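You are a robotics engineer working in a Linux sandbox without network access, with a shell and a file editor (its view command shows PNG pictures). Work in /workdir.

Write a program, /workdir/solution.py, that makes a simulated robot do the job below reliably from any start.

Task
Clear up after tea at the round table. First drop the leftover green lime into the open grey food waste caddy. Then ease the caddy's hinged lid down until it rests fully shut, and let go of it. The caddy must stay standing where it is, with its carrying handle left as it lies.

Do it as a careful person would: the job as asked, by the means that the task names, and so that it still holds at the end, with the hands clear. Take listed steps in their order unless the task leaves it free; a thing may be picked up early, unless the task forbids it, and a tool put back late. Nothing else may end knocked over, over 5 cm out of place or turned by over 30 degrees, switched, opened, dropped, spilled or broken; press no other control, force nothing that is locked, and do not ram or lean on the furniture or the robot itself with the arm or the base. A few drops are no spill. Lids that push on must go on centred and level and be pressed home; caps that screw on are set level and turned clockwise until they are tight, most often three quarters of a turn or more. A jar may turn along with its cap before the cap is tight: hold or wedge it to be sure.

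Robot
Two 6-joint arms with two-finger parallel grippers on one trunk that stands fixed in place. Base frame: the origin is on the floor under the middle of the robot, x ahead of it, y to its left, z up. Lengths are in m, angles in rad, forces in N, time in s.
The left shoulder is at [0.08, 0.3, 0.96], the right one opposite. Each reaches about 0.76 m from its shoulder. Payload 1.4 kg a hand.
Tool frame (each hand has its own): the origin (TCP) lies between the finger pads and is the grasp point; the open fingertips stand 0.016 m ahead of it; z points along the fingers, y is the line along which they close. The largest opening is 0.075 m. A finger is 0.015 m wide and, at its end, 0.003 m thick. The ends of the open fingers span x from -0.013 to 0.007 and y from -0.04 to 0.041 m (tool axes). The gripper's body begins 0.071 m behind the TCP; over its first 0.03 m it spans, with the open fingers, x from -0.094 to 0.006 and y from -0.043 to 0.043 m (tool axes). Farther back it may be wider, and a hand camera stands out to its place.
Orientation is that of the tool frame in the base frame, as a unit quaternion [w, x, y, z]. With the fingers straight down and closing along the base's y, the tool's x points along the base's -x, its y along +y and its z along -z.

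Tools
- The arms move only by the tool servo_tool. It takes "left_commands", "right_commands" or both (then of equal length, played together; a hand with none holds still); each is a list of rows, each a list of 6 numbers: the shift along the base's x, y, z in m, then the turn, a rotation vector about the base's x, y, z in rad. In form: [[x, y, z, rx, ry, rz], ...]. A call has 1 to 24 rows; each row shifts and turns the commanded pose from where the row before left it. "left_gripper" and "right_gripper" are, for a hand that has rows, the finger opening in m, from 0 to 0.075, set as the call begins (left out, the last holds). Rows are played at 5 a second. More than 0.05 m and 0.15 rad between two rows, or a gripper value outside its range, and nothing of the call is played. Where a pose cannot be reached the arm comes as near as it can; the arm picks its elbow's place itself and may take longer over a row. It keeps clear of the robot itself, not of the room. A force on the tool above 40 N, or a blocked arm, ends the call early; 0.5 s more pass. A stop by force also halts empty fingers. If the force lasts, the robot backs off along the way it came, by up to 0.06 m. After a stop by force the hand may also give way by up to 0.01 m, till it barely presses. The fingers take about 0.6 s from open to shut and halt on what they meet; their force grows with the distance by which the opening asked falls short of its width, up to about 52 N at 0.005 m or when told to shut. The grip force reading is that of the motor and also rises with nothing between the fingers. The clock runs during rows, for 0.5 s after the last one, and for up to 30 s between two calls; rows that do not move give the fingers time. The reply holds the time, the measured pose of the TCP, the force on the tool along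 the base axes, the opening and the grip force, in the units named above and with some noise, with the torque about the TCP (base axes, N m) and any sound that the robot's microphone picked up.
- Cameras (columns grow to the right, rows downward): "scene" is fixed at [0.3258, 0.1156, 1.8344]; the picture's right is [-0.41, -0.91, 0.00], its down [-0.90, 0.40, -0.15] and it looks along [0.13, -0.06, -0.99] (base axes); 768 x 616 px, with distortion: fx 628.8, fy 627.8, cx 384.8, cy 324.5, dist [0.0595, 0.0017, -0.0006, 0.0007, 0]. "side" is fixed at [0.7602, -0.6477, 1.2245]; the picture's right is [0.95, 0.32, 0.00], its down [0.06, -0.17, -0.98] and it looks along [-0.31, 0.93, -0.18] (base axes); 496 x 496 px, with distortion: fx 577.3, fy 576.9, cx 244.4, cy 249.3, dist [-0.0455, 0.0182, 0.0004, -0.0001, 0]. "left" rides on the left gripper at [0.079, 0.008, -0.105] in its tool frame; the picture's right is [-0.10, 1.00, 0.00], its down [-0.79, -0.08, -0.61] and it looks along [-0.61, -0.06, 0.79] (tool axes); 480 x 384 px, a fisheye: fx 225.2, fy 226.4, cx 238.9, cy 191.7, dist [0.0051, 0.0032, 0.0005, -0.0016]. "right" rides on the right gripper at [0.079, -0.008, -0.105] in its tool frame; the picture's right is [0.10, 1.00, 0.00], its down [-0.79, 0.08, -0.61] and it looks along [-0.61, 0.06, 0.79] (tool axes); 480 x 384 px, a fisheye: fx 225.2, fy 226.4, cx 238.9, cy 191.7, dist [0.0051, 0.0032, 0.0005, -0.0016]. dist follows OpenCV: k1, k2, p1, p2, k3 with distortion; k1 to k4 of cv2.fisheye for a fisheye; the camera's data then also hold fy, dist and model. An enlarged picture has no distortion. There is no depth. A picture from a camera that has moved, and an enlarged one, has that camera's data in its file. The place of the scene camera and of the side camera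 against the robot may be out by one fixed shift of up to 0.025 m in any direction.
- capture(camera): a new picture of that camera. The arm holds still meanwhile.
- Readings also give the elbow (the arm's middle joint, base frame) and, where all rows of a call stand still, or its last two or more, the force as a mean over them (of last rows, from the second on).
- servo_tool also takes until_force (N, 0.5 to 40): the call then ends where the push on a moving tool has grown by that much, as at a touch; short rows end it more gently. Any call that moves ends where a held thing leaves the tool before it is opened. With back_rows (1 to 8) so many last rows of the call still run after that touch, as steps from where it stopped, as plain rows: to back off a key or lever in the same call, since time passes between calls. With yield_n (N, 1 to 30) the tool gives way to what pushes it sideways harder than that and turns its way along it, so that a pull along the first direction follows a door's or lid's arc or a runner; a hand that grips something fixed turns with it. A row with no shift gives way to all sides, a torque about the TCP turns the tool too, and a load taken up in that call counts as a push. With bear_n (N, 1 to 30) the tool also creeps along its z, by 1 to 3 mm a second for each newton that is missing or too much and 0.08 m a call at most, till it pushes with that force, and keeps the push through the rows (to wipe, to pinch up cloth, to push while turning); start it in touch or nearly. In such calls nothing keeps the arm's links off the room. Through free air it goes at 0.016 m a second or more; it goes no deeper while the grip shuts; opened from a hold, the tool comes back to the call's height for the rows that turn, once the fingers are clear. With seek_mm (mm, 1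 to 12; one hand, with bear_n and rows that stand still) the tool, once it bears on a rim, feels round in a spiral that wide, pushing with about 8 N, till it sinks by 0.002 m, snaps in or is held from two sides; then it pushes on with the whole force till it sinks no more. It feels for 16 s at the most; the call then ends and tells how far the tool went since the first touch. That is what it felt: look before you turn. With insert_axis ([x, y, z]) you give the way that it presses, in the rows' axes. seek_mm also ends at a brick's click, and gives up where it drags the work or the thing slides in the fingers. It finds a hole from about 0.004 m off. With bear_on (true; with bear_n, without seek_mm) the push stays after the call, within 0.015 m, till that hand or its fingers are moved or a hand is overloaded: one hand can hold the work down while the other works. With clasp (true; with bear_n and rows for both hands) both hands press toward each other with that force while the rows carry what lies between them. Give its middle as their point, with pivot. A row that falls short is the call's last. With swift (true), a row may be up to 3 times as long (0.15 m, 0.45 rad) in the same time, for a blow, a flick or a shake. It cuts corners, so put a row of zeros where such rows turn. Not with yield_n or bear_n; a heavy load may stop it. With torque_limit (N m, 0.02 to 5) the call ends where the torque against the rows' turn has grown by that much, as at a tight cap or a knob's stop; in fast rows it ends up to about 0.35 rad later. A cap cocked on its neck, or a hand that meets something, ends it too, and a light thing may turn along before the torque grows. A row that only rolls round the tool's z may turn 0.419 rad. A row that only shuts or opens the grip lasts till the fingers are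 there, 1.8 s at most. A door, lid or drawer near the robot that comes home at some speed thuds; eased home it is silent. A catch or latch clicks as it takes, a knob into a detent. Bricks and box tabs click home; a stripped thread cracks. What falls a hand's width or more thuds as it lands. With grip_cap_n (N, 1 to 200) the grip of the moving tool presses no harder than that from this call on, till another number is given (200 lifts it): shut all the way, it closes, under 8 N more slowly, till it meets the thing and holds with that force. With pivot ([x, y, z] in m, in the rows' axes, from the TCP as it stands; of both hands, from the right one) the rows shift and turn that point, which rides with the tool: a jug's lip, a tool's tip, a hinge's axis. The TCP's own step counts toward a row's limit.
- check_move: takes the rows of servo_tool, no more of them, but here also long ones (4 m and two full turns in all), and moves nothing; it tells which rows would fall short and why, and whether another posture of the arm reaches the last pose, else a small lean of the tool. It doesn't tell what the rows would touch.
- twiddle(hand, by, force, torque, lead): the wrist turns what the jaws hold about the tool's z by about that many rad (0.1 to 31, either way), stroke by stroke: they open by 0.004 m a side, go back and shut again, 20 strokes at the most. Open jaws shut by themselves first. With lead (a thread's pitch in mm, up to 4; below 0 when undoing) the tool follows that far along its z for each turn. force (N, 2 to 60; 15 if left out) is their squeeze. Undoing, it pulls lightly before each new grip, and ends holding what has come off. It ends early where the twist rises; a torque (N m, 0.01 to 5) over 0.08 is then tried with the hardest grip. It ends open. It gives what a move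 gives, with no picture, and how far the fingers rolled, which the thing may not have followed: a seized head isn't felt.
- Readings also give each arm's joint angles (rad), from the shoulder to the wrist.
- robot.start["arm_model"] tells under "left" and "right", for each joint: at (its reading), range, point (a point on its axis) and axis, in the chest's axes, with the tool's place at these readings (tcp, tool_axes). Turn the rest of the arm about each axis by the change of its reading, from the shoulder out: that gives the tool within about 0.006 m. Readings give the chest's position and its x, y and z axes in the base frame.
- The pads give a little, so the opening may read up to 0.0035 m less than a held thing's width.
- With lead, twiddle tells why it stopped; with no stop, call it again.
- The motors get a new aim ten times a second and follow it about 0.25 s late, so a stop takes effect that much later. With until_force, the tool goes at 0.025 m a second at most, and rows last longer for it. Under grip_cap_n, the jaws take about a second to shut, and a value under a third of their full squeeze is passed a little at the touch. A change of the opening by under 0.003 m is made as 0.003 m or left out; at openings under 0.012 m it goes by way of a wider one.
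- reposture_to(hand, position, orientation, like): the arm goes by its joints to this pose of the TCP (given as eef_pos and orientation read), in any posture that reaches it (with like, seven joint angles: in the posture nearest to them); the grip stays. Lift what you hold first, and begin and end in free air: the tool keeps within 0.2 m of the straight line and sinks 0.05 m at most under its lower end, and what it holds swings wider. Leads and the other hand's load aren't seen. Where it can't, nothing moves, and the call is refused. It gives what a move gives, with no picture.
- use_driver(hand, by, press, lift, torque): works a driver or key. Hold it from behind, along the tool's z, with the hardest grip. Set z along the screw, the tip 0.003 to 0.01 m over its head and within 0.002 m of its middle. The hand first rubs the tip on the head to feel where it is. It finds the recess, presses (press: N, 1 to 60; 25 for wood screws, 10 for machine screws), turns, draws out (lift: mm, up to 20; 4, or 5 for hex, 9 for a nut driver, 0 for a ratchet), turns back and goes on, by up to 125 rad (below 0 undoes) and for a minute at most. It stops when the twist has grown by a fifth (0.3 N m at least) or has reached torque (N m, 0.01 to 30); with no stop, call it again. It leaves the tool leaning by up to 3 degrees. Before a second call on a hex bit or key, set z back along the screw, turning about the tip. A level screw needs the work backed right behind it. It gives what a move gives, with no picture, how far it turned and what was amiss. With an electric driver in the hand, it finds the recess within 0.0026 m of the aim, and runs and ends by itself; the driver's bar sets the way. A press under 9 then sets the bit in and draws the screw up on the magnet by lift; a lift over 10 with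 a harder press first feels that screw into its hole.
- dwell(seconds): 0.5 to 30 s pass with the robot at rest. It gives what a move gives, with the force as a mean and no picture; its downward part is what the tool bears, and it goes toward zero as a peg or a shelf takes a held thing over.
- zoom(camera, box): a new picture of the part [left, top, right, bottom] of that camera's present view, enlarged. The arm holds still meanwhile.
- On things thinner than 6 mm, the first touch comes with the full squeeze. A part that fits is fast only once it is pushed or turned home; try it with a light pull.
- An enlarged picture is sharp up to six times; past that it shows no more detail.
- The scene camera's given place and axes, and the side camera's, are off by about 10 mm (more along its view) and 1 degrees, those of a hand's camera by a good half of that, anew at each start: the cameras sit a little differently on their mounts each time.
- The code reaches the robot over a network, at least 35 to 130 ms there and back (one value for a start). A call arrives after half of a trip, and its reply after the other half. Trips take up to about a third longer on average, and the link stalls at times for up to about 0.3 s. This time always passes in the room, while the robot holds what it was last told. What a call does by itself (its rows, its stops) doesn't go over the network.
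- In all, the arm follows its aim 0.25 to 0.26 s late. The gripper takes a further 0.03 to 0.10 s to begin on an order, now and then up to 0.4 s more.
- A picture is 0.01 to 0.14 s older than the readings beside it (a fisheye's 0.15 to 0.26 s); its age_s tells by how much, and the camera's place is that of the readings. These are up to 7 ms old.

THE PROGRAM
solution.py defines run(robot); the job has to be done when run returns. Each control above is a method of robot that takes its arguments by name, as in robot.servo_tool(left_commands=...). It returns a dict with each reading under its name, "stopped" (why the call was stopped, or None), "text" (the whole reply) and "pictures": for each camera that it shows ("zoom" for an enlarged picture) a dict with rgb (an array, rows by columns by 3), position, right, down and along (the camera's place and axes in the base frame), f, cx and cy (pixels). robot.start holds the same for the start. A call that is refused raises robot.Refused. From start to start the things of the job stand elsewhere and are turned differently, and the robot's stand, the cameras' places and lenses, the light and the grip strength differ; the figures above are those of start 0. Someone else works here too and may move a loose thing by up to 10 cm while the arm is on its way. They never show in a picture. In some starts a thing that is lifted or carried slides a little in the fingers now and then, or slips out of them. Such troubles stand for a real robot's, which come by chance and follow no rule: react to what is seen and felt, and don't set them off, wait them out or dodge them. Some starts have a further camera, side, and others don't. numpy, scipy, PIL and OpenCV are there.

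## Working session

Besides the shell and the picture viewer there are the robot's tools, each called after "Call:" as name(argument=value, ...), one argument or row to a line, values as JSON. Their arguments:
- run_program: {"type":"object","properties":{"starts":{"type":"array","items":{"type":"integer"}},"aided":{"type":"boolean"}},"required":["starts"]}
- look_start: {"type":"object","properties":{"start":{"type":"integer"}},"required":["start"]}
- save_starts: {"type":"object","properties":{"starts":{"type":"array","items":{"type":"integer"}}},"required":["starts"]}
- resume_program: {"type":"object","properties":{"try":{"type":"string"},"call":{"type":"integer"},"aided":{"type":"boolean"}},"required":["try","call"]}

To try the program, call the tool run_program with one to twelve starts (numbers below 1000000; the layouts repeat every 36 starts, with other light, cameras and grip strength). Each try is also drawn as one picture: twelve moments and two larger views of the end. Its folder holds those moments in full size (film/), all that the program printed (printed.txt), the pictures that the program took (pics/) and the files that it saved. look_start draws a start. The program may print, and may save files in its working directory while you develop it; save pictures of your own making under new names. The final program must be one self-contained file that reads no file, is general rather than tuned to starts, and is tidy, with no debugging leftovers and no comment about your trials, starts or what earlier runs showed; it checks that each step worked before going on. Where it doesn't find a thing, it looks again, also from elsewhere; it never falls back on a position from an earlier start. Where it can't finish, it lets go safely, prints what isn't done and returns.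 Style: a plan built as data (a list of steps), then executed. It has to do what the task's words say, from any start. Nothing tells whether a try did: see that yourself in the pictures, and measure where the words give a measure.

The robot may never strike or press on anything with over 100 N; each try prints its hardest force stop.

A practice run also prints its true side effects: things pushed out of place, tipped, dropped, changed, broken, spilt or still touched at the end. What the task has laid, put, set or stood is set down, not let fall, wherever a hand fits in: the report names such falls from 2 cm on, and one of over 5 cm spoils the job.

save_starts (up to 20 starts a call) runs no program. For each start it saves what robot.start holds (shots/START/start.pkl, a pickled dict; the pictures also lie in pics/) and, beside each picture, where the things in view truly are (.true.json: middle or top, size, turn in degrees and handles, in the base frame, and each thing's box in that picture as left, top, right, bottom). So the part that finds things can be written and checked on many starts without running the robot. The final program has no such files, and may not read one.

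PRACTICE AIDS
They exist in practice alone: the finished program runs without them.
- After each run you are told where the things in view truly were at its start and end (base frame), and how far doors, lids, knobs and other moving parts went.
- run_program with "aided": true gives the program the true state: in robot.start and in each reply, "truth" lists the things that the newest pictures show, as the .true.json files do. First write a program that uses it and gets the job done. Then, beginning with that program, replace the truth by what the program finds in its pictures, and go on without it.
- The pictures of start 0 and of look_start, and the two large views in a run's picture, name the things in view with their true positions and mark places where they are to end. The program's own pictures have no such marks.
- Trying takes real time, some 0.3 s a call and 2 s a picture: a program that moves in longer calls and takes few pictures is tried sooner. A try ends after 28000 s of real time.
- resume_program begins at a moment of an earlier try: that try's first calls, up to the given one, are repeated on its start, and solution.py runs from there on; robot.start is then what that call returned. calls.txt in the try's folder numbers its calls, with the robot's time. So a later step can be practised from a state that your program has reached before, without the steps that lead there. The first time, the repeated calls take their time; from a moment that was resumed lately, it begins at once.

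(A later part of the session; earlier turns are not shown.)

View /workdir/runs/026_start75/film.png

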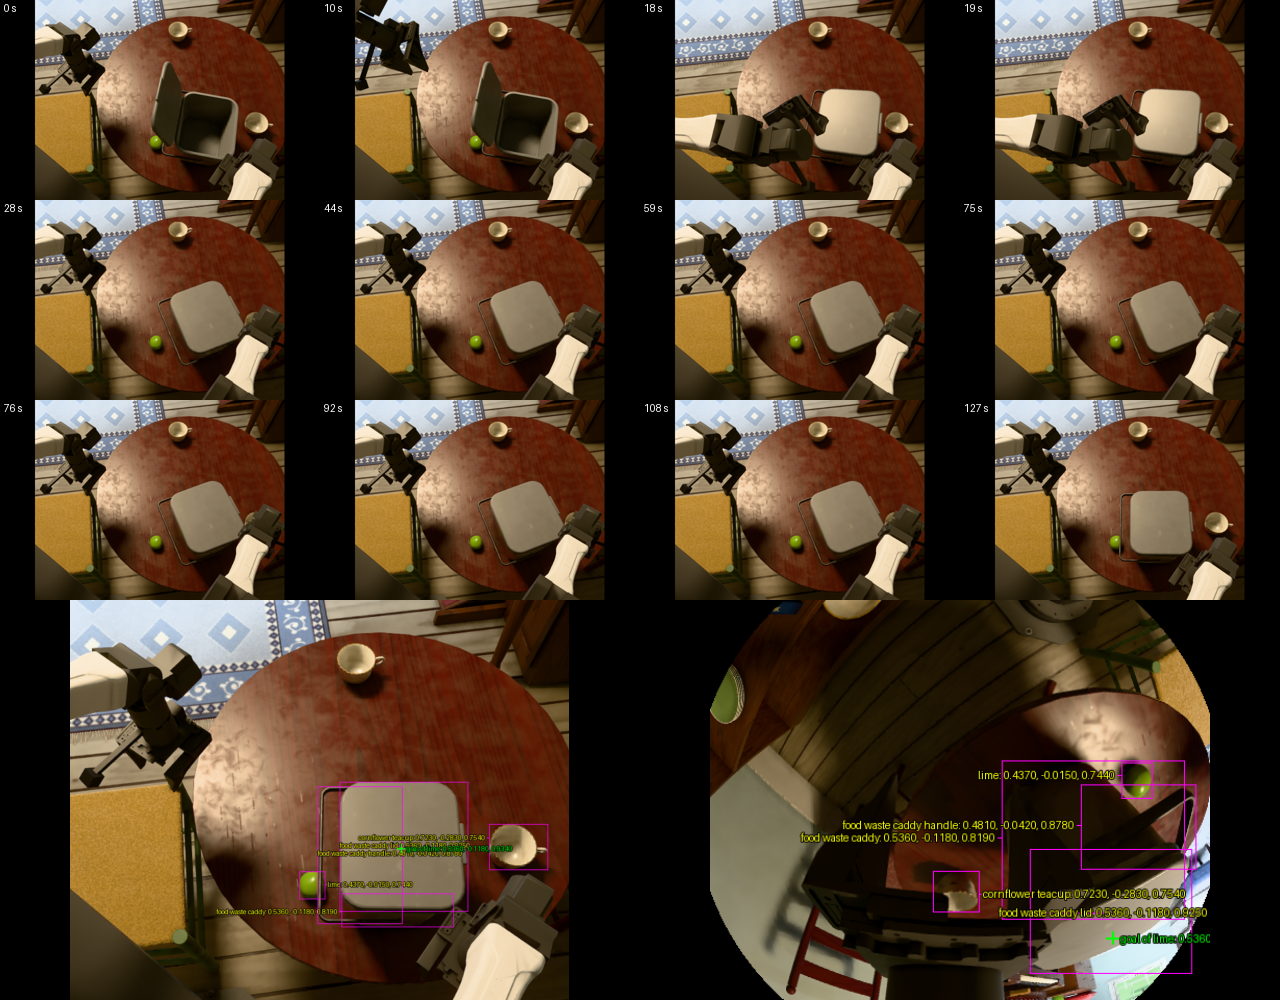

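```bash
cd /workdir; wc -l src/*.py; cat src/10_head.py src/20_arm.py
```

```text
  108 src/10_head.py
   86 src/20_arm.py
  485 src/30_vision.py
  251 src/40_plan.py
  180 src/50_job.py
  253 src/60_steps.py
 1363 total
"""Drop the lime into the food waste caddy, ease its lid down and press it shut.

One estimate holds the caddy's pose together with the errors of the cameras and of the arms'
joint readings. Each picture refines it by matching the known outlines of the caddy and of the
fingers. Moves are planned on a model of the arms that is kept clear of the things on the table.
"""
import copy

import cv2
import numpy as np
from scipy.ndimage import binary_fill_holes
from scipy.spatial.distance import cdist
from scipy.spatial.transform import Rotation

UP = np.array([0.0, 0.0, 1.0])
DEG = np.pi / 180
HANDS = {"left": 1.0, "right": -1.0}

# The things of the job. The caddy's frame: origin on the table under its middle, y to the hinge.
TABLE_Z = 0.725
LIME_RADIUS, LIME_Z = 0.024, 0.022
CUP_RADIUS, CUP_HEIGHT = 0.041, 0.059
RIM_HALF, RIM_CORNER, RIM_Z, RIM_WIDTH, RIM_DEPTH = np.array([0.108, 0.095]), 0.04, 0.188, 0.0084, 0.009
WALL_TOP, WALL_FOOT = 0.0062, 0.021
LID_THICK, LID_OPEN, LID_ON_CATCH = 0.0125, 108 * DEG, 2.5 * DEG
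HINGE = np.array([0.0, 0.095, 0.189])
HANDLE_HALF, HANDLE_BACK, HANDLE_Z, HANDLE_RADIUS = 0.113, 0.126, 0.156, 0.008


class Failed(Exception):
    """A step could not be done."""


# ---------------------------------------------------------------- geometry

def unit(v):
    return v / np.maximum(np.linalg.norm(v, axis=-1, keepdims=True), 1e-12)


def turn(vector):
    return Rotation.from_rotvec(vector).as_matrix()


def turn_between(start, end):
    return Rotation.from_matrix(end @ np.swapaxes(start, -1, -2)).as_rotvec()


def about(axis, angle):
    """Rotations about axis 0, 1 or 2, for any array of angles."""
    angle = np.asarray(angle, float)
    i, j = (axis + 1) % 3, (axis + 2) % 3
    matrix = np.zeros(angle.shape + (3, 3))
    matrix[..., axis, axis] = 1.0
    matrix[..., i, i] = matrix[..., j, j] = np.cos(angle)
    matrix[..., j, i] = np.sin(angle)
    matrix[..., i, j] = -np.sin(angle)
    return matrix


def rim_ring(inset, z):
    """Points round the caddy's rounded rectangle, set in from the rim's outer edge."""
    points = []
    for quarter, signs in enumerate([(1, 1), (-1, 1), (-1, -1), (1, -1)]):
        angles = (quarter + np.linspace(0, 1, 6)) * np.pi / 2
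        points.append((RIM_HALF - RIM_CORNER) * signs
                      + (RIM_CORNER - inset) * np.column_stack([np.cos(angles), np.sin(angles)]))
    ring = np.vstack(points)
    return np.column_stack([ring, np.full(len(ring), z)])


def swing(points, angle):
    """Points of the shut lid, in the caddy's frame, with the lid opened by the angle."""
    y, z = points[..., 1] - HINGE[1], points[..., 2] - HINGE[2]
    cos, sin = np.cos(angle), np.sin(angle)
    return np.stack(np.broadcast_arrays(points[..., 0], HINGE[1] + cos * y + sin * z, HINGE[2] + cos * z - sin * y), -1)


def beyond_rim(points):
    """Horizontal distance outside the rim's outer edge, in the caddy's frame."""
    d = np.abs(points[..., :2]) - (RIM_HALF - RIM_CORNER)
    return np.linalg.norm(np.maximum(d, 0), axis=-1) + np.minimum(d.max(-1), 0) - RIM_CORNER


def slab_distance(sideways, z, low, high):
    upright = np.maximum(low - z, z - high)
    return (np.hypot(np.maximum(sideways, 0), np.maximum(upright, 0))
            + np.minimum(np.maximum(sideways, upright), 0))


def body_distance(points, hollow=False):
    sideways, z = beyond_rim(points), points[..., 2]
    wall, rim = sideways + np.interp(z, [0, RIM_Z], [WALL_FOOT, WALL_TOP]), sideways
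    if hollow:
        wall, rim = np.maximum(wall, WALL_TOP - RIM_WIDTH - wall), np.maximum(rim, -RIM_WIDTH - rim)
    return np.minimum(slab_distance(wall, z, 0, RIM_Z), slab_distance(rim, z, RIM_Z - RIM_DEPTH, RIM_Z))


def handle_distance(points):
    x, y = np.abs(points[..., 0]) - HANDLE_HALF, points[..., 1] - HANDLE_BACK
    leg = np.hypot(x, np.maximum(np.maximum(y, -HANDLE_BACK - y), 0))
    return np.hypot(np.minimum(leg, np.hypot(y, np.maximum(x, 0))), points[..., 2] - HANDLE_Z) - HANDLE_RADIUS


def lid_distance(points, angle):
    shut = swing(points, -angle)
    return slab_distance(beyond_rim(shut), shut[..., 2], HINGE[2], HINGE[2] + LID_THICK)


# ---------------------------------------------------------------- the arms

UPPER_ARM, FOREARM, FOREARM_BEND = 0.264, 0.2522, 0.2402
WRIST_LENGTH, HAND_LENGTH, TCP_OFFSET = 0.074, 0.1666, 0.044
JOINT_LOW = np.array([-1.4, -1.536, 0.035, -1.536, -1.536, -2.059])
JOINT_HIGH = np.array([1.4, 2.059, 3.054, 1.536, 1.536, 2.059])
EASY_LOW, EASY_HIGH = JOINT_LOW + [0.2, 0.2, 0.7, 0.2, 0.2, 0.2], JOINT_HIGH - 0.2
PLATE_FRONT, PLATE_TOP = 0.175, 0.865
FULLY_OPEN = 0.075
FINGERTIP, CAMERA = np.array([0.0, 0.0, 0.013]), np.array([0.079, 0.0, -0.105])
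STIFFNESS = np.array([80.0, 80.0, 80.0, 10.0, 10.0, 10.0])
FRICTION = np.array([0.16, 0.6, 0.42, 0.4, 0.33, 0.3]) * DEG
LEVER = np.array([0.6, 0.6, 0.45, 0.3, 0.22, 0.12])

# Balls [x, y, z, radius] in the tool's frame; a finger's y counts from its inner face.
FINGER_BALLS = np.array(
    [[x, radius, z, radius] for z, radius, xs in [
        (0.013, 0.002, (0.004, -0.003)), (0.003, 0.0026, (0.004, -0.010)),
        (-0.008, 0.0035, (0.003, -0.008, -0.019)), (-0.020, 0.0055, (0.002, -0.014, -0.029)),
        (-0.034, 0.0085, (-0.001, -0.020, -0.038)), (-0.054, 0.012, (-0.005, -0.027, -0.05, -0.07))] for x in xs])
HAND_BALLS = np.array(
    [[x, y, -0.078, 0.016] for x in (-0.008, -0.032, -0.056, -0.080) for y in (-0.03, 0.0, 0.03)]
    + [[-0.044, 0.0, z, 0.034] for z in (-0.105, -0.135, -0.165)]
    + [[-0.082, 0.0, -0.102, 0.02], [0.015, 0.0, -0.107, 0.008], [0.045, 0.0, -0.107, 0.008],
       [0.084, 0.0, -0.112, 0.021]])
FINGERS = 2 * len(FINGER_BALLS)


def shoulder_axis(hand):
    return np.array([0.06, 0.3 * HANDS[hand], 0.96])


def read_joints(reply, hand):
    """The six joint angles, with the same signs for both arms."""
    a, side = reply[hand + "_joint angles"], HANDS[hand]
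    return np.array([-side * a[0], a[1], a[3], a[4], -side * (a[5] - np.pi / 2), -side * a[6]])


def chain(hand, q):
    """Shoulder, elbow, wrist and knuckle, and the axes of the wrist and of the tool."""
    yawed = about(2, q[..., 0])
    shoulder = shoulder_axis(hand) + 0.02 * yawed[..., 0]
    elbow = shoulder + UPPER_ARM * (yawed @ about(1, q[..., 1]))[..., 2]
    wrist = elbow + FOREARM * (yawed @ about(1, q[..., 1] + q[..., 2] - FOREARM_BEND))[..., 2]
    pitched = yawed @ about(1, q[..., 1:4].sum(-1))
    knuckle = wrist + WRIST_LENGTH * pitched[..., 2]
    return shoulder, elbow, wrist, knuckle, pitched, pitched @ about(0, q[..., 4]) @ about(2, q[..., 5])


def forward(hand, q):
    """The tool's place and axes at these joint angles."""
    _, _, _, knuckle, _, axes = chain(hand, q)
    return knuckle + HAND_LENGTH * axes[..., 2] + TCP_OFFSET * axes[..., 0], axes


def inverse(hand, place, axes):
    """Joint angles for tool poses, and the room left to the joints' ends and to full stretch."""
    knuckle = place - HAND_LENGTH * axes[..., 2] - TCP_OFFSET * axes[..., 0] - shoulder_axis(hand)
    yaw = np.arctan2(knuckle[..., 1], knuckle[..., 0])
    local = about(2, -yaw) @ axes
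    pitch = (np.arctan2(local[..., 0, 2], local[..., 2, 2]) + np.pi / 2) % (2 * np.pi) - np.pi / 2
    out = np.hypot(knuckle[..., 0], knuckle[..., 1]) - 0.02 - WRIST_LENGTH * np.sin(pitch)
    high = knuckle[..., 2] - WRIST_LENGTH * np.cos(pitch)
    span = np.hypot(out, high)
    bend = np.arccos(np.clip((span ** 2 - UPPER_ARM ** 2 - FOREARM ** 2) / (2 * UPPER_ARM * FOREARM), -1, 1))
    lift = np.arctan2(out, high) - np.arctan2(FOREARM * np.sin(bend), UPPER_ARM + FOREARM * np.cos(bend))
    q = np.stack([yaw, lift, bend + FOREARM_BEND, pitch - lift - bend - FOREARM_BEND,
                  -np.arcsin(np.clip(local[..., 1, 2], -1, 1)),
                  np.arctan2(local[..., 1, 0], local[..., 1, 1])], -1)
    room = np.minimum(q - JOINT_LOW, JOINT_HIGH - q).min(-1)
    return q, np.minimum(room, 10 * (UPPER_ARM + FOREARM - span))


def arm_balls(hand, q, opening, load=False):
    """Centres and radii of balls that stand for the arm; the two fingers come first."""
    shoulder, elbow, wrist, knuckle, pitched, axes = chain(hand, q)
    finger = FINGER_BALLS + [0, opening / 2, 0, 0]
    tool = np.vstack([finger, finger * [1, -1, 1, 1], HAND_BALLS] + [[0, 0, 0, 1.2 * LIME_RADIUS]] * load)
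    centres = knuckle[..., None, :] + (tool[:, :3] + [TCP_OFFSET, 0, HAND_LENGTH]) @ np.swapaxes(axes, -1, -2)
    links = [knuckle - 0.055 * pitched[..., 0], wrist, (wrist + knuckle) / 2 - 0.03 * pitched[..., 0]]
    links += [wrist + t * (elbow - wrist) for t in (0.2, 0.4, 0.6, 0.8, 1.0)]
    links += [elbow + t * (shoulder - elbow) for t in (0.25, 0.5, 0.75)]
    return (np.concatenate([centres, np.stack(links, -2)], -2),
            np.concatenate([tool[:, 3], np.full(len(links), 0.047)]))
```

```bash
cd /workdir; cat src/30_vision.py
```

```text
# ---------------------------------------------------------------- seeing

# The estimate's vector: the caddy's x, y and turn, the table's height, the lid's angle, the lime's
# middle, each camera's shift and tilt on its mount, and each arm's true minus read joint angles.
CADDY, TABLE, LID, LIME = np.arange(3), 3, 4, np.arange(5, 8)
MOUNT = {name: 8 + 6 * i + np.arange(6) for i, name in enumerate(["scene", *HANDS])}
SLACK = {hand: 26 + 6 * i + np.arange(6) for i, hand in enumerate(HANDS)}
SIZE = 38
GOOD_MATCH = 0.55

# The caddy's body and lid as [inset, height] profiles swept round the rim.
BODY_PROFILE = [(WALL_FOOT + 0.004, 0.0), (WALL_FOOT, 0.004), (WALL_TOP, RIM_Z - RIM_DEPTH),
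                (0.0, RIM_Z - RIM_DEPTH), (0.0, RIM_Z - 0.002), (0.002, RIM_Z),
                (RIM_WIDTH, RIM_Z), (RIM_WIDTH + 0.004, RIM_Z - 0.04)]
LID_PROFILE = [(0.004, HINGE[2]), (0.0, HINGE[2] + 0.003), (0.0005, HINGE[2] + 0.008),
               (0.005, HINGE[2] + LID_THICK)]
# A finger's outline as its hand's camera sees it, in the tool's frame, y from the inner face.
FINGER_OUTLINE = np.array([
    [0.007, 0.0236, -0.068], [0.007, 0.0235, -0.05], [0.007, 0.0173, -0.035], [0.007, 0.007, -0.01],
    [0.007, 0.0034, 0.0122], [0.0115, -0.0002, 0.016], [-0.0034, -0.0002, 0.013], [-0.0156, 0.0, 0.0],
    [-0.0323, 0.0012, -0.018], [-0.0445, 0.0019, -0.033]])


def spread(start, end, spacing):
    count = max(1, int(round(np.linalg.norm(end - start) / spacing)))
    return start + (np.arange(count)[:, None] + 0.5) / count * (end - start)


class Shell:
    """Points on the edges of a swept profile, each with the normals of the faces that meet there."""

    def __init__(self, profile, crease=None):
        rings = np.array([rim_ring(*level) for level in profile])
        onward = np.roll(rings, -1, 1)
        faces = unit(np.cross(onward[:-1] - rings[:-1], rings[1:] - rings[:-1]))
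        below = np.concatenate([np.broadcast_to(-UP, faces[:1].shape), faces])
        above = np.concatenate([faces, np.broadcast_to(UP, faces[:1].shape)])
        last = len(rings) - (crease is not None)
        edges = [(rings[k, j], onward[k, j], below[k, j], above[k, j], k == crease)
                 for k in range(last) for j in range(rings.shape[1])]
        edges += [(rings[k, j], rings[k + 1, j], faces[k, j - 1], faces[k, j], False)
                  for k in range(last - 1) for j in range(rings.shape[1])
                  if np.linalg.norm(rings[k, j] - rings[k + 1, j]) > 0.006]
        rows = [np.concatenate([point, unit(end - start), one, other, [sharp]])
                for start, end, one, other, sharp in edges for point in spread(start, end, 0.009)]
        self.points, self.along, self.one, self.other, sharp = np.split(np.array(rows), [3, 6, 9, 12], 1)
        self.sharp = sharp[:, 0] > 0

    def outline(self, eye):
        sight = eye - self.points
        one, other = (sight * self.one).sum(1) > 0, (sight * self.other).sum(1) > 0
        shown = (one != other) | (self.sharp & one)
        return self.points[shown], self.along[shown]


BODY_SHELL, LID_SHELL = Shell(BODY_PROFILE, crease=6), Shell(LID_PROFILE)


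def to_world(x, points):
    return points @ about(2, x[2]).T + [x[0], x[1], x[TABLE]]


def to_caddy(x, points):
    return (points - [x[0], x[1], x[TABLE]]) @ about(2, x[2])


class View:
    """One picture, with the readings that belong to it."""

    def __init__(self, name, reply, mount=None):
        self.name, self.lens, self.mount = name, reply["pictures"][name], mount
        self.axes = lens_axes(self.lens)
        self.joints = {hand: read_joints(reply, hand) for hand in HANDS}
        self.opening = {hand: reply[hand + "_opening"] for hand in HANDS}
        self.rgb = cv2.GaussianBlur(np.asarray(self.lens["rgb"], np.float32), (0, 0), 0.8)
        grey = self.rgb.mean(2)
        level = cv2.GaussianBlur(grey, (0, 0), 2.5) + 20
        red, green, blue = np.moveaxis(self.rgb / (grey[..., None] + 15), 2, 0)
        slopes = np.array([[cv2.Sobel(layer, cv2.CV_32F, dx, 1 - dx, scale=0.125) * gain
                            for layer, gain in [(grey, 1 / level), (red - green, 1.0), (green - blue, 0.5)]]
                           for dx in (1, 0)])
        self.tensor = np.dstack([(slopes[i] * slopes[j]).sum(0) for i, j in [(0, 0), (0, 1), (1, 1)]])
        self.edge_maps = {}

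    def pose(self, x):
        """The camera's place and axes (right, down, along) under the estimate x."""
        error = x[MOUNT[self.name]]
        if self.name not in HANDS:
            return self.lens["position"] + self.axes @ error[:3], self.axes @ turn(error[3:])
        place, axes = forward(self.name, self.joints[self.name] + x[SLACK[self.name]])
        return place + axes @ (self.mount[0] + error[:3]), axes @ self.mount[1] @ turn(error[3:])

    def bulge(self, radius):
        """How much the lens stretches a picture radius (an angle, for a fisheye)."""
        k = np.asarray(self.lens.get("dist", np.zeros(5)))
        k = k if self.lens.get("model") == "fisheye" else k[[0, 1, 4]]
        return 1 + sum(c * radius ** (2 * i + 2) for i, c in enumerate(k))

    def project(self, x, points):
        eye, axes = self.pose(x)
        seen = (points - eye) @ axes
        off_axis = np.maximum(np.linalg.norm(seen[..., :2], axis=-1), 1e-9)
        angle = np.arctan2(off_axis, seen[..., 2])
        radius = np.minimum(angle, 1.6) if self.lens.get("model") == "fisheye" else np.tan(np.minimum(angle, 1.0))
        flat = seen[..., :2] * (radius * self.bulge(radius) / off_axis)[..., None]
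        return flat * [self.lens["f"], self.lens.get("fy", self.lens["f"])] + self.middle()

    def rays(self, x, pixels):
        flat = (pixels - self.middle()) / [self.lens["f"], self.lens.get("fy", self.lens["f"])]
        radius = bent = np.linalg.norm(flat, axis=-1, keepdims=True)
        for _ in range(4):
            radius = bent / self.bulge(radius)
        angle = radius if self.lens.get("model") == "fisheye" else np.arctan(radius)
        return np.concatenate([unit(flat) * np.sin(angle), np.cos(angle)], -1) @ self.pose(x)[1].T

    def middle(self):
        return np.array([self.lens["cx"], self.lens["cy"]])

    def contains(self, pixels):
        height, width = self.rgb.shape[:2]
        inside = ((pixels > 3) & (pixels < [width - 4, height - 4])).all(-1)
        if self.lens.get("model") == "fisheye":
            inside &= np.linalg.norm(pixels - self.middle(), axis=-1) < width / 2 - 10
        return inside

    def behind_robot(self, x, points):
        eye, hidden = self.pose(x)[0], np.zeros(len(points), bool)
        for hand in HANDS:
            q = self.joints[hand] + x[SLACK[hand]]
            if hand == self.name:
                place, axes = forward(hand, q)
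                mask = np.zeros(self.rgb.shape[:2], np.uint8)
                for part in hand_parts(self.opening[hand]):
                    cv2.fillConvexPoly(mask, cv2.convexHull(np.int32(self.project(x, place + part @ axes.T))), 1)
                hidden |= self.sample(cv2.dilate(mask, np.ones((9, 9))), self.project(x, points)[None])[0] > 0
            else:
                centres, radii = arm_balls(hand, q, self.opening[hand])
                sight = unit(points - eye)
                depth = np.clip(sight @ (centres - eye).T, 0, np.linalg.norm(points - eye, axis=1)[:, None])
                hidden |= (np.linalg.norm(eye + depth[..., None] * sight[:, None] - centres, axis=2) < radii + 0.008).any(1)
        return hidden

    def sample(self, image, pixels):
        pixels = pixels.astype(np.float32)
        return cv2.remap(image, pixels[..., 0], pixels[..., 1], cv2.INTER_LINEAR)

    def edge_map(self, blur):
        """Edge strength from 0 to 1 for each of eight directions across the edge."""
        if blur not in self.edge_maps:
            angles = np.arange(8) * np.pi / 8
            maps = edge_strength(self.tensor[None], np.column_stack([np.cos(angles), np.sin(angles)])[:, None, None])
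            self.edge_maps[blur] = np.array([cv2.GaussianBlur(np.float32(m / (m + 0.04)), (0, 0), blur) for m in maps])
        return self.edge_maps[blur]


def hand_parts(opening):
    """Corners of the convex parts of a hand that its own camera sees: two fingers, body and motor."""
    def box(*sides):
        return np.stack(np.meshgrid(*[np.linspace(*side, 3) for side in sides]), -1).reshape(-1, 3)
    finger = np.vstack([FINGER_OUTLINE, box((-0.09, 0.007), (0, 0.024), (-0.068, -0.068))]) + [0, opening / 2, 0]
    return [finger, finger * [1, -1, 1], box((-0.094, 0.006), (-0.045, 0.045), (-0.1, -0.066)),
            box((-0.07, -0.02), (-0.028, 0.028), (-0.19, -0.1))]


def lens_axes(lens):
    return Rotation.from_matrix(np.column_stack([lens["right"], lens["down"], lens["along"]])).as_matrix()


def edge_strength(tensor, normals):
    """How much more the picture changes across an edge with these normals than along it."""
    nx, ny = normals[..., 0], normals[..., 1]
    across = tensor[..., 0] * nx * nx + 2 * tensor[..., 1] * nx * ny + tensor[..., 2] * ny * ny
    lengthways = tensor[..., 0] + tensor[..., 2] - across
    return np.maximum(np.sqrt(np.abs(across)) - np.sqrt(np.abs(lengthways)), 0)


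def caddy_outline(view, x):
    """The caddy's edges in view: a function from an estimate to their points, and their directions."""
    eye = to_caddy(x, view.pose(x)[0])
    body, body_along = BODY_SHELL.outline(eye)
    lid, lid_along = LID_SHELL.outline(swing(eye, -x[LID]))
    points = np.vstack([body, swing(lid, x[LID])])
    along = np.vstack([body_along, lid_along @ about(0, x[LID])])
    on_lid = np.arange(len(points)) >= len(body)
    sight = points[:, None] + unit(eye - points)[:, None] * np.arange(0.006, 0.3, 0.007)[:, None]
    shown = ((body_distance(sight).min(1) > -0.002) & ((lid_distance(sight, x[LID]).min(1) > 0) | on_lid)
             & ~view.behind_robot(x, to_world(x, points)) & view.contains(view.project(x, to_world(x, points))))
    body, lid = body[shown[~on_lid]], lid[shown[on_lid]]
    return (lambda y: to_world(y, np.vstack([body, swing(lid, y[LID])]))), along[shown] @ about(2, x[2]).T


def finger_outline(view, x):
    """As caddy_outline, for the fingers of the hand that carries the camera."""
    hand, points, along = view.name, [], []
    for side in (1, -1):
        corners = (FINGER_OUTLINE + [0, view.opening[hand] / 2, 0]) * [1, side, 1]
        for start, end in zip(corners, corners[1:]):
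            run = spread(start, end, 0.003)
            points += list(run)
            along += [unit(end - start)] * len(run)

    def placed(y):
        place, axes = forward(hand, view.joints[hand] + y[SLACK[hand]])
        return place + np.array(points) @ axes.T
    return placed, np.array(along) @ forward(hand, view.joints[hand] + x[SLACK[hand]])[1].T


def linearise(view, x, outline, free):
    """An outline's pixels, its normals, and how the pixels move with the free parts of the estimate."""
    placed, along = outline(view, x)
    pixels = view.project(x, placed(x))
    normals = unit(view.project(x, placed(x) + 1e-4 * along) - pixels)[:, ::-1] * [1, -1]
    nudged = x + 1e-5 * np.eye(SIZE)[free]
    slopes = np.stack([view.project(y, placed(y)) - pixels for y in nudged], -1) / 1e-5
    return pixels, normals, slopes


def nearest_edges(view, pixels, normals, reach):
    """The offset along each normal to the likeliest edge within reach, and its weight."""
    steps = np.arange(-reach - 1, reach + 1.01, 0.5)
    line = pixels[:, None] + normals[:, None] * steps[:, None]
    strength = edge_strength(view.sample(view.tensor, line), normals[:, None])
    before, here, after = strength[:, :-2], strength[:, 1:-1], strength[:, 2:]
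    appeal = ((here >= before) & (here > after)) * here / (here + 0.03) * np.exp(-(steps[1:-1] / reach) ** 2)
    best = np.arange(len(pixels)), appeal.argmax(1)
    bend = np.minimum(before[best] - 2 * here[best] + after[best], -1e-9)
    offsets = steps[1:-1][best[1]] + np.clip(0.25 * (before[best] - after[best]) / bend, -0.5, 0.5)
    return offsets, (appeal[best] > 0) * here[best] ** 2 / (here[best] ** 2 + 0.025 ** 2)


def snap(view, start, prior, stiffness, outline, free, reaches):
    """Pull an outline onto the picture's edges: the estimate, what the edges tell, and the match."""
    x, told, match = start.copy(), 0 * stiffness, 0.0
    for reach in reaches:
        if len(outline(view, x)[1]) < 25:
            return x, 0 * stiffness, 0.0
        pixels, normals, slopes = linearise(view, x, outline, free)
        offsets, weights = nearest_edges(view, pixels, normals, reach)
        rows, step = np.einsum("ni,nik->nk", normals, slopes), np.zeros(len(free))
        for _ in range(4):
            misses = offsets - rows @ step
            trust = weights / (1 + (misses / (0.4 * reach)) ** 2) ** 2 / 2.0 ** 2
            told = rows.T @ (rows * trust[:, None])
            step = np.linalg.solve(told + stiffness, rows.T @ (trust * offsets) + stiffness @ (prior - x)[free])
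        x[free] += step
        match = np.mean(weights * np.exp(-0.5 * misses ** 2))
    return x, told, match


def likely_starts(view, x, doubt, outline, free, count):
    """Estimates, drawn within the doubt, that lay the outline best on the picture's edges."""
    if len(outline(view, x)[1]) < 25:
        return []
    pixels, normals, slopes = linearise(view, x, outline, free)
    direction = np.round(np.arctan2(normals[:, 1], normals[:, 0]) / (np.pi / 8)).astype(int) % 8
    root, random = np.linalg.cholesky(doubt), np.random.default_rng(0)
    slopes = (slopes @ root).reshape(-1, len(free))
    blur_of_draw = np.sqrt((slopes ** 2).sum(1).mean())
    draws = random.normal(size=(4000, len(free))) * 1.2
    groups = np.arange(len(draws))
    for blur in (4.0, 2.5, 1.5, 1.0):
        moved = np.round(pixels + (draws @ slopes.T).reshape(len(draws), -1, 2)).astype(int)
        moved = np.clip(moved, 0, np.array(view.rgb.shape[1::-1]) - 1)
        scores = view.edge_map(blur)[direction, moved[..., 1], moved[..., 0]].mean(1)
        order = np.argsort(-scores + 0.001 * (draws ** 2).sum(1))
        best = order[np.sort(np.unique(groups[order], return_index=True)[1])][:4 * count]
        kept, groups = draws[best], np.repeat(np.arange(len(best)), 100)
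        draws = kept[groups] + random.normal(size=(len(groups), len(free))) * min(0.7, 0.7 * blur / blur_of_draw)
    return [x + np.eye(SIZE)[free].T @ root @ draw for draw in kept[:count]]


class Estimate:
    """The vector x and its covariance, refined picture by picture."""

    def __init__(self):
        self.x, sigma = np.zeros(SIZE), np.zeros(SIZE)
        self.x[0], self.x[TABLE], self.x[LID] = 0.55, TABLE_Z, LID_OPEN
        sigma[CADDY], sigma[TABLE], sigma[LID], sigma[LIME] = 1.0, 0.003, 0.8 * DEG, 1.0
        for name, index in MOUNT.items():
            sigma[index[:3]] = 0.0045 if name in HANDS else [0.013, 0.013, 0.022]
            sigma[index[3:]] = (0.45 if name in HANDS else 0.7) * DEG
        for index in SLACK.values():
            self.x[index] = np.array([0, 0.3, 0.4, 0.7, 0, 0]) * DEG
            sigma[index] = np.array([0.8, 0.9, 1.0, 1.5, 1.5, 1.5]) * DEG
        self.cov = np.diag(sigma ** 2)

    def loosen(self, index, sigma):
        self.cov[index, index] += np.square(sigma)

    def assume(self, index, value, sigma):
        self.x[index] = value
        self.cov[index, :] = self.cov[:, index] = 0
        self.loosen(index, sigma)

    def free_for(self, view, outline):
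        if outline is finger_outline:
            return MOUNT[view.name]
        return np.concatenate([CADDY, [TABLE, LID], MOUNT[view.name], SLACK.get(view.name, CADDY[:0])])

    def doubt(self, view, outline):
        free = self.free_for(view, outline)
        return self.cov[np.ix_(free, free)]

    def best_fit(self, view, outline, starts=None):
        """The best match of an outline from several starts, without changing the estimate."""
        free, doubt = self.free_for(view, outline), self.doubt(view, outline)
        stiffness = np.linalg.inv(doubt)
        if starts is None:
            starts = [self.x] + likely_starts(view, self.x, doubt, outline, free, 5)

        def merit(fit):
            change = (fit[0] - self.x)[free]
            return fit[2] - 0.003 * change @ stiffness @ change
        rough = max((snap(view, start, self.x, stiffness, outline, free, (4, 3, 2)) for start in starts), key=merit)
        return snap(view, rough[0], self.x, stiffness, outline, free, (3, 2, 2))

    def absorb(self, view, outline, least, starts=None):
        """Take in what a picture shows of an outline, if it matches at least that well."""
        free, doubt = self.free_for(view, outline), self.doubt(view, outline)
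        x, told, match = self.best_fit(view, outline, starts)
        if match >= least:
            gain = self.cov[:, free] @ np.linalg.inv(doubt)
            self.x = self.x + gain @ (x - self.x)[free]
            cov = self.cov - gain @ (doubt - np.linalg.inv(np.linalg.inv(doubt) + told)) @ gain.T
            self.cov = (cov + cov.T) / 2
        return match >= least

    def observe(self, predict, value, sigma):
        """Take in a measurement, given how it follows from the vector."""
        expected = predict(self.x)
        slopes = np.array([predict(y) - expected for y in self.x + 1e-6 * np.eye(SIZE)]).T / 1e-6
        gain = self.cov @ slopes.T @ np.linalg.inv(slopes @ self.cov @ slopes.T + np.diag(np.square(sigma)))
        self.x = self.x + gain @ (value - expected)
        cov = self.cov - gain @ slopes @ self.cov
        self.cov = (cov + cov.T) / 2

    def spot_caddy(self, view, lids=None):
        """Search a whole picture from above for the caddy, with its lid as it was or at one of these angles."""
        known = bool(self.cov[2, 2] < 0.5)
        poses = [pose for pose in rim_candidates(view, self.x) if not known or np.cos(pose[2] - self.x[2]) > 0.5]
        trial, fits = copy.deepcopy(self), []
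        for lid in lids or [self.x[LID]]:
            for pose in poses + [self.x[CADDY]] * known:
                trial.assume([*CADDY, LID], [*pose, lid], [0.1, 0.1, 1.0, 2 * DEG])
                fits.append(trial.best_fit(view, caddy_outline, [trial.x]))
        if not fits:
            return False
        best = max(fits, key=lambda fit: (fit[2] - 0.35) * len(caddy_outline(view, fit[0])[1]))[0]
        trial, starts = copy.deepcopy(self), [best]
        if abs(best[LID] - self.x[LID]) > 5 * DEG:
            trial.assume(LID, best[LID], 2 * DEG)
        if known and np.linalg.norm(to_world(best, rim_ring(0, 0)) - to_world(self.x, rim_ring(0, 0)), axis=1).max() < 0.01:
            trial.loosen(CADDY, [0.002, 0.002, 0.01])
            trial.x[2] += 2 * np.pi * np.round((best[2] - trial.x[2]) / (2 * np.pi))
        else:
            trial.assume(CADDY, best[CADDY], [0.015, 0.015, 0.03])
            starts += likely_starts(view, trial.x, trial.doubt(view, caddy_outline), caddy_outline,
                                    trial.free_for(view, caddy_outline), 8)
            trial.loosen(CADDY, [0.1, 0.1, 0.5])
        found = len(caddy_outline(view, best)[1]) >= 70 and trial.absorb(view, caddy_outline, 0.48, starts)
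        if found:
            self.x, self.cov = trial.x, trial.cov
        return found

    def check_caddy(self, view, least=0.42):
        """Take in the caddy's outline from a hand's picture. A weak match is first searched more widely."""
        self.loosen(CADDY, [0.001, 0.001, 0.004])
        if self.absorb(view, caddy_outline, GOOD_MATCH):
            return True
        wide = copy.deepcopy(self)
        wide.loosen(SLACK[view.name], 1.2 * DEG)
        if wide.absorb(view, caddy_outline, GOOD_MATCH + 0.05):
            self.x, self.cov = wide.x, wide.cov
            return True
        return least < GOOD_MATCH and self.absorb(view, caddy_outline, least)

    def spot_lime(self, view, unmoved=False):
        """Search a picture for a green ball of the lime's size at the table's height.

        Where the lime is known not to have moved since it was last seen, it corrects the hand's place.
        """
        eye = view.pose(self.x)[0]
        for pixel, radius, filled in sorted(green_balls(view, self.x), key=lambda ball: -ball[2]):
            ray = view.rays(self.x, pixel)
            far = (self.x[TABLE] + LIME_Z - eye[2]) / min(ray[2], -0.01)
            place = eye + far * ray
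            inside = beyond_rim(to_caddy(self.x, place)) < -0.02
            whole = filled > 0.55 and 0.78 < radius * far / LIME_RADIUS < 1.25
            if (whole or inside and 0.4 < radius * far / LIME_RADIUS < 1.25) and 0.2 < place[0] < 1 and abs(place[1]) < 0.5:
                error, apart = radius * (0.05 if filled > 0.78 else 0.2), np.linalg.norm(place - self.x[LIME])
                if unmoved and apart < 0.08:
                    self.loosen(LIME, 0.002)
                    self.loosen(SLACK[view.name], 0.4 * apart)
                else:
                    self.assume(LIME, place, 0.1)
                self.observe(lambda y: np.array([*view.project(y, y[LIME]), y[LIME[2]] - y[TABLE],
                                                 LIME_RADIUS / np.linalg.norm(y[LIME] - view.pose(y)[0])]),
                             [*pixel, LIME_Z, radius], [error * view.lens["f"]] * 2 + [0.002, 1.2 * error])
                return True
        return False


def hand_mount(reply, hand):
    """Where a hand's camera is said to sit, in its tool's frame."""
    place, axes = forward(hand, read_joints(reply, hand))
    lens = reply["pictures"][hand]
    return (lens["position"] - place) @ axes, axes.T @ lens_axes(lens)


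class TopView:
    """The edges that an overhead picture shows, laid on a level grid at some height."""

    CELL, BORDER = 0.003, 60

    def __init__(self, view, x, height):
        self.grid = np.stack(np.meshgrid(np.arange(0.1, 1.0, self.CELL), np.arange(-0.55, 0.55, self.CELL),
                                         [height], indexing="ij"), -1)[:, :, 0]
        pixels = view.project(x, self.grid)
        steps = unit(np.array([np.gradient(pixels, axis=i) for i in (0, 1)]))
        self.rgb, tensor, self.maps = view.sample(view.rgb, pixels), view.sample(view.tensor, pixels), []
        for angle in np.arange(12) * np.pi / 12:
            strength = edge_strength(tensor, unit(np.cos(angle) * steps[0] + np.sin(angle) * steps[1]))
            self.maps.append(np.pad(cv2.GaussianBlur(np.float32(strength / (strength + 0.04)), (0, 0), 1.3),
                                    self.BORDER))

    def score(self, rings):
        """How well closed lines of points match, with their origin at each place of the grid."""
        edges = [(point, end - start) for ring in rings for start, end in zip(ring, np.roll(ring, -1, 0))
                 for point in spread(start, end, 0.014)]
        total = np.zeros(self.grid.shape[:2], np.float32)
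        for point, along in edges:
            i, j = self.BORDER + np.round(point[:2] / self.CELL).astype(int)
            across = int(round(np.arctan2(along[1], along[0]) / (np.pi / 12) + 6)) % 12
            total += self.maps[across][i:i + total.shape[0], j:j + total.shape[1]]
        return total / len(edges)


def rim_candidates(view, x, count=5):
    """Poses of the caddy, both ways round, at which an overhead picture shows something like its rim."""
    top, yaws, found = TopView(view, x, x[TABLE] + RIM_Z), np.arange(0, np.pi, 5 * DEG), []
    scores = np.array([top.score([rim_ring(inset, 0) @ about(2, -yaw) for inset in (0.0, RIM_WIDTH)]) for yaw in yaws])
    for _ in range(count):
        k, i, j = np.unravel_index(scores.argmax(), scores.shape)
        scores[(k + np.arange(-4, 5)) % len(yaws), max(i - 6, 0):i + 7, max(j - 6, 0):j + 7] = 0
        found += [[*top.grid[i, j, :2], yaws[k] + flip] for flip in (0, -np.pi)]
    return found


def find_cups(view, x):
    """The places of the pale round rims that an overhead picture shows at a teacup's height."""
    top, found = TopView(view, x, x[TABLE] + CUP_HEIGHT), []
    scores = top.score([about(2, np.arange(24) * np.pi / 12)[:, :, 0] * CUP_RADIUS])
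    red, green, _ = np.moveaxis(cv2.blur(top.rgb, (15, 15)), 2, 0)
    scores *= (green > 0.7 * red) & (green > 80)
    for _ in range(4):
        i, j = np.unravel_index(scores.argmax(), scores.shape)
        if scores[i, j] > 0.43 and beyond_rim(to_caddy(x, top.grid[i, j])) > 0.02:
            found.append(top.grid[i, j, :2])
        scores[max(i - 20, 0):i + 21, max(j - 20, 0):j + 21] = 0
    return found


def green_balls(view, x):
    """Round lime-green patches: each one's pixel, its angular radius, and how much of a disc it fills."""
    red, green, blue = np.moveaxis(view.rgb, 2, 0)
    purity = (2 * green - red - blue) / (green + 8)
    lit = (2 * green - red - blue > 30) & (green > 0.93 * red) & (blue < 0.66 * green)
    mask = np.uint8(binary_fill_holes(lit | (purity > 0.55)))
    mask = cv2.morphologyEx(mask, cv2.MORPH_OPEN, cv2.getStructuringElement(cv2.MORPH_ELLIPSE, (5, 5)))
    found = []
    for contour in cv2.findContours(mask, cv2.RETR_EXTERNAL, cv2.CHAIN_APPROX_NONE)[0]:
        patch = cv2.drawContours(np.zeros_like(mask), [contour], 0, 1, -1) > 0
        if patch.sum() < 60 or np.median(purity[patch]) < 0.7:
            continue
        rays = view.rays(x, contour[:, 0].astype(float))
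        sight = unit(rays.mean(0))
        across = np.linalg.svd(sight[None])[2][1:]
        flat = np.float32(1000 * rays @ across.T)
        middle, outer = cv2.minEnclosingCircle(flat)
        filled = min(cv2.contourArea(cv2.convexHull(flat)), 1.25 * cv2.contourArea(flat)) / (np.pi * outer ** 2)
        pixel = view.project(x, view.pose(x)[0] + sight + np.array(middle) @ across / 1000)
        found.append((pixel, outer / 1000 * max(filled, 0.85) ** 0.5, filled))
    return [ball for ball in found if ball[2] > 0.35]
```

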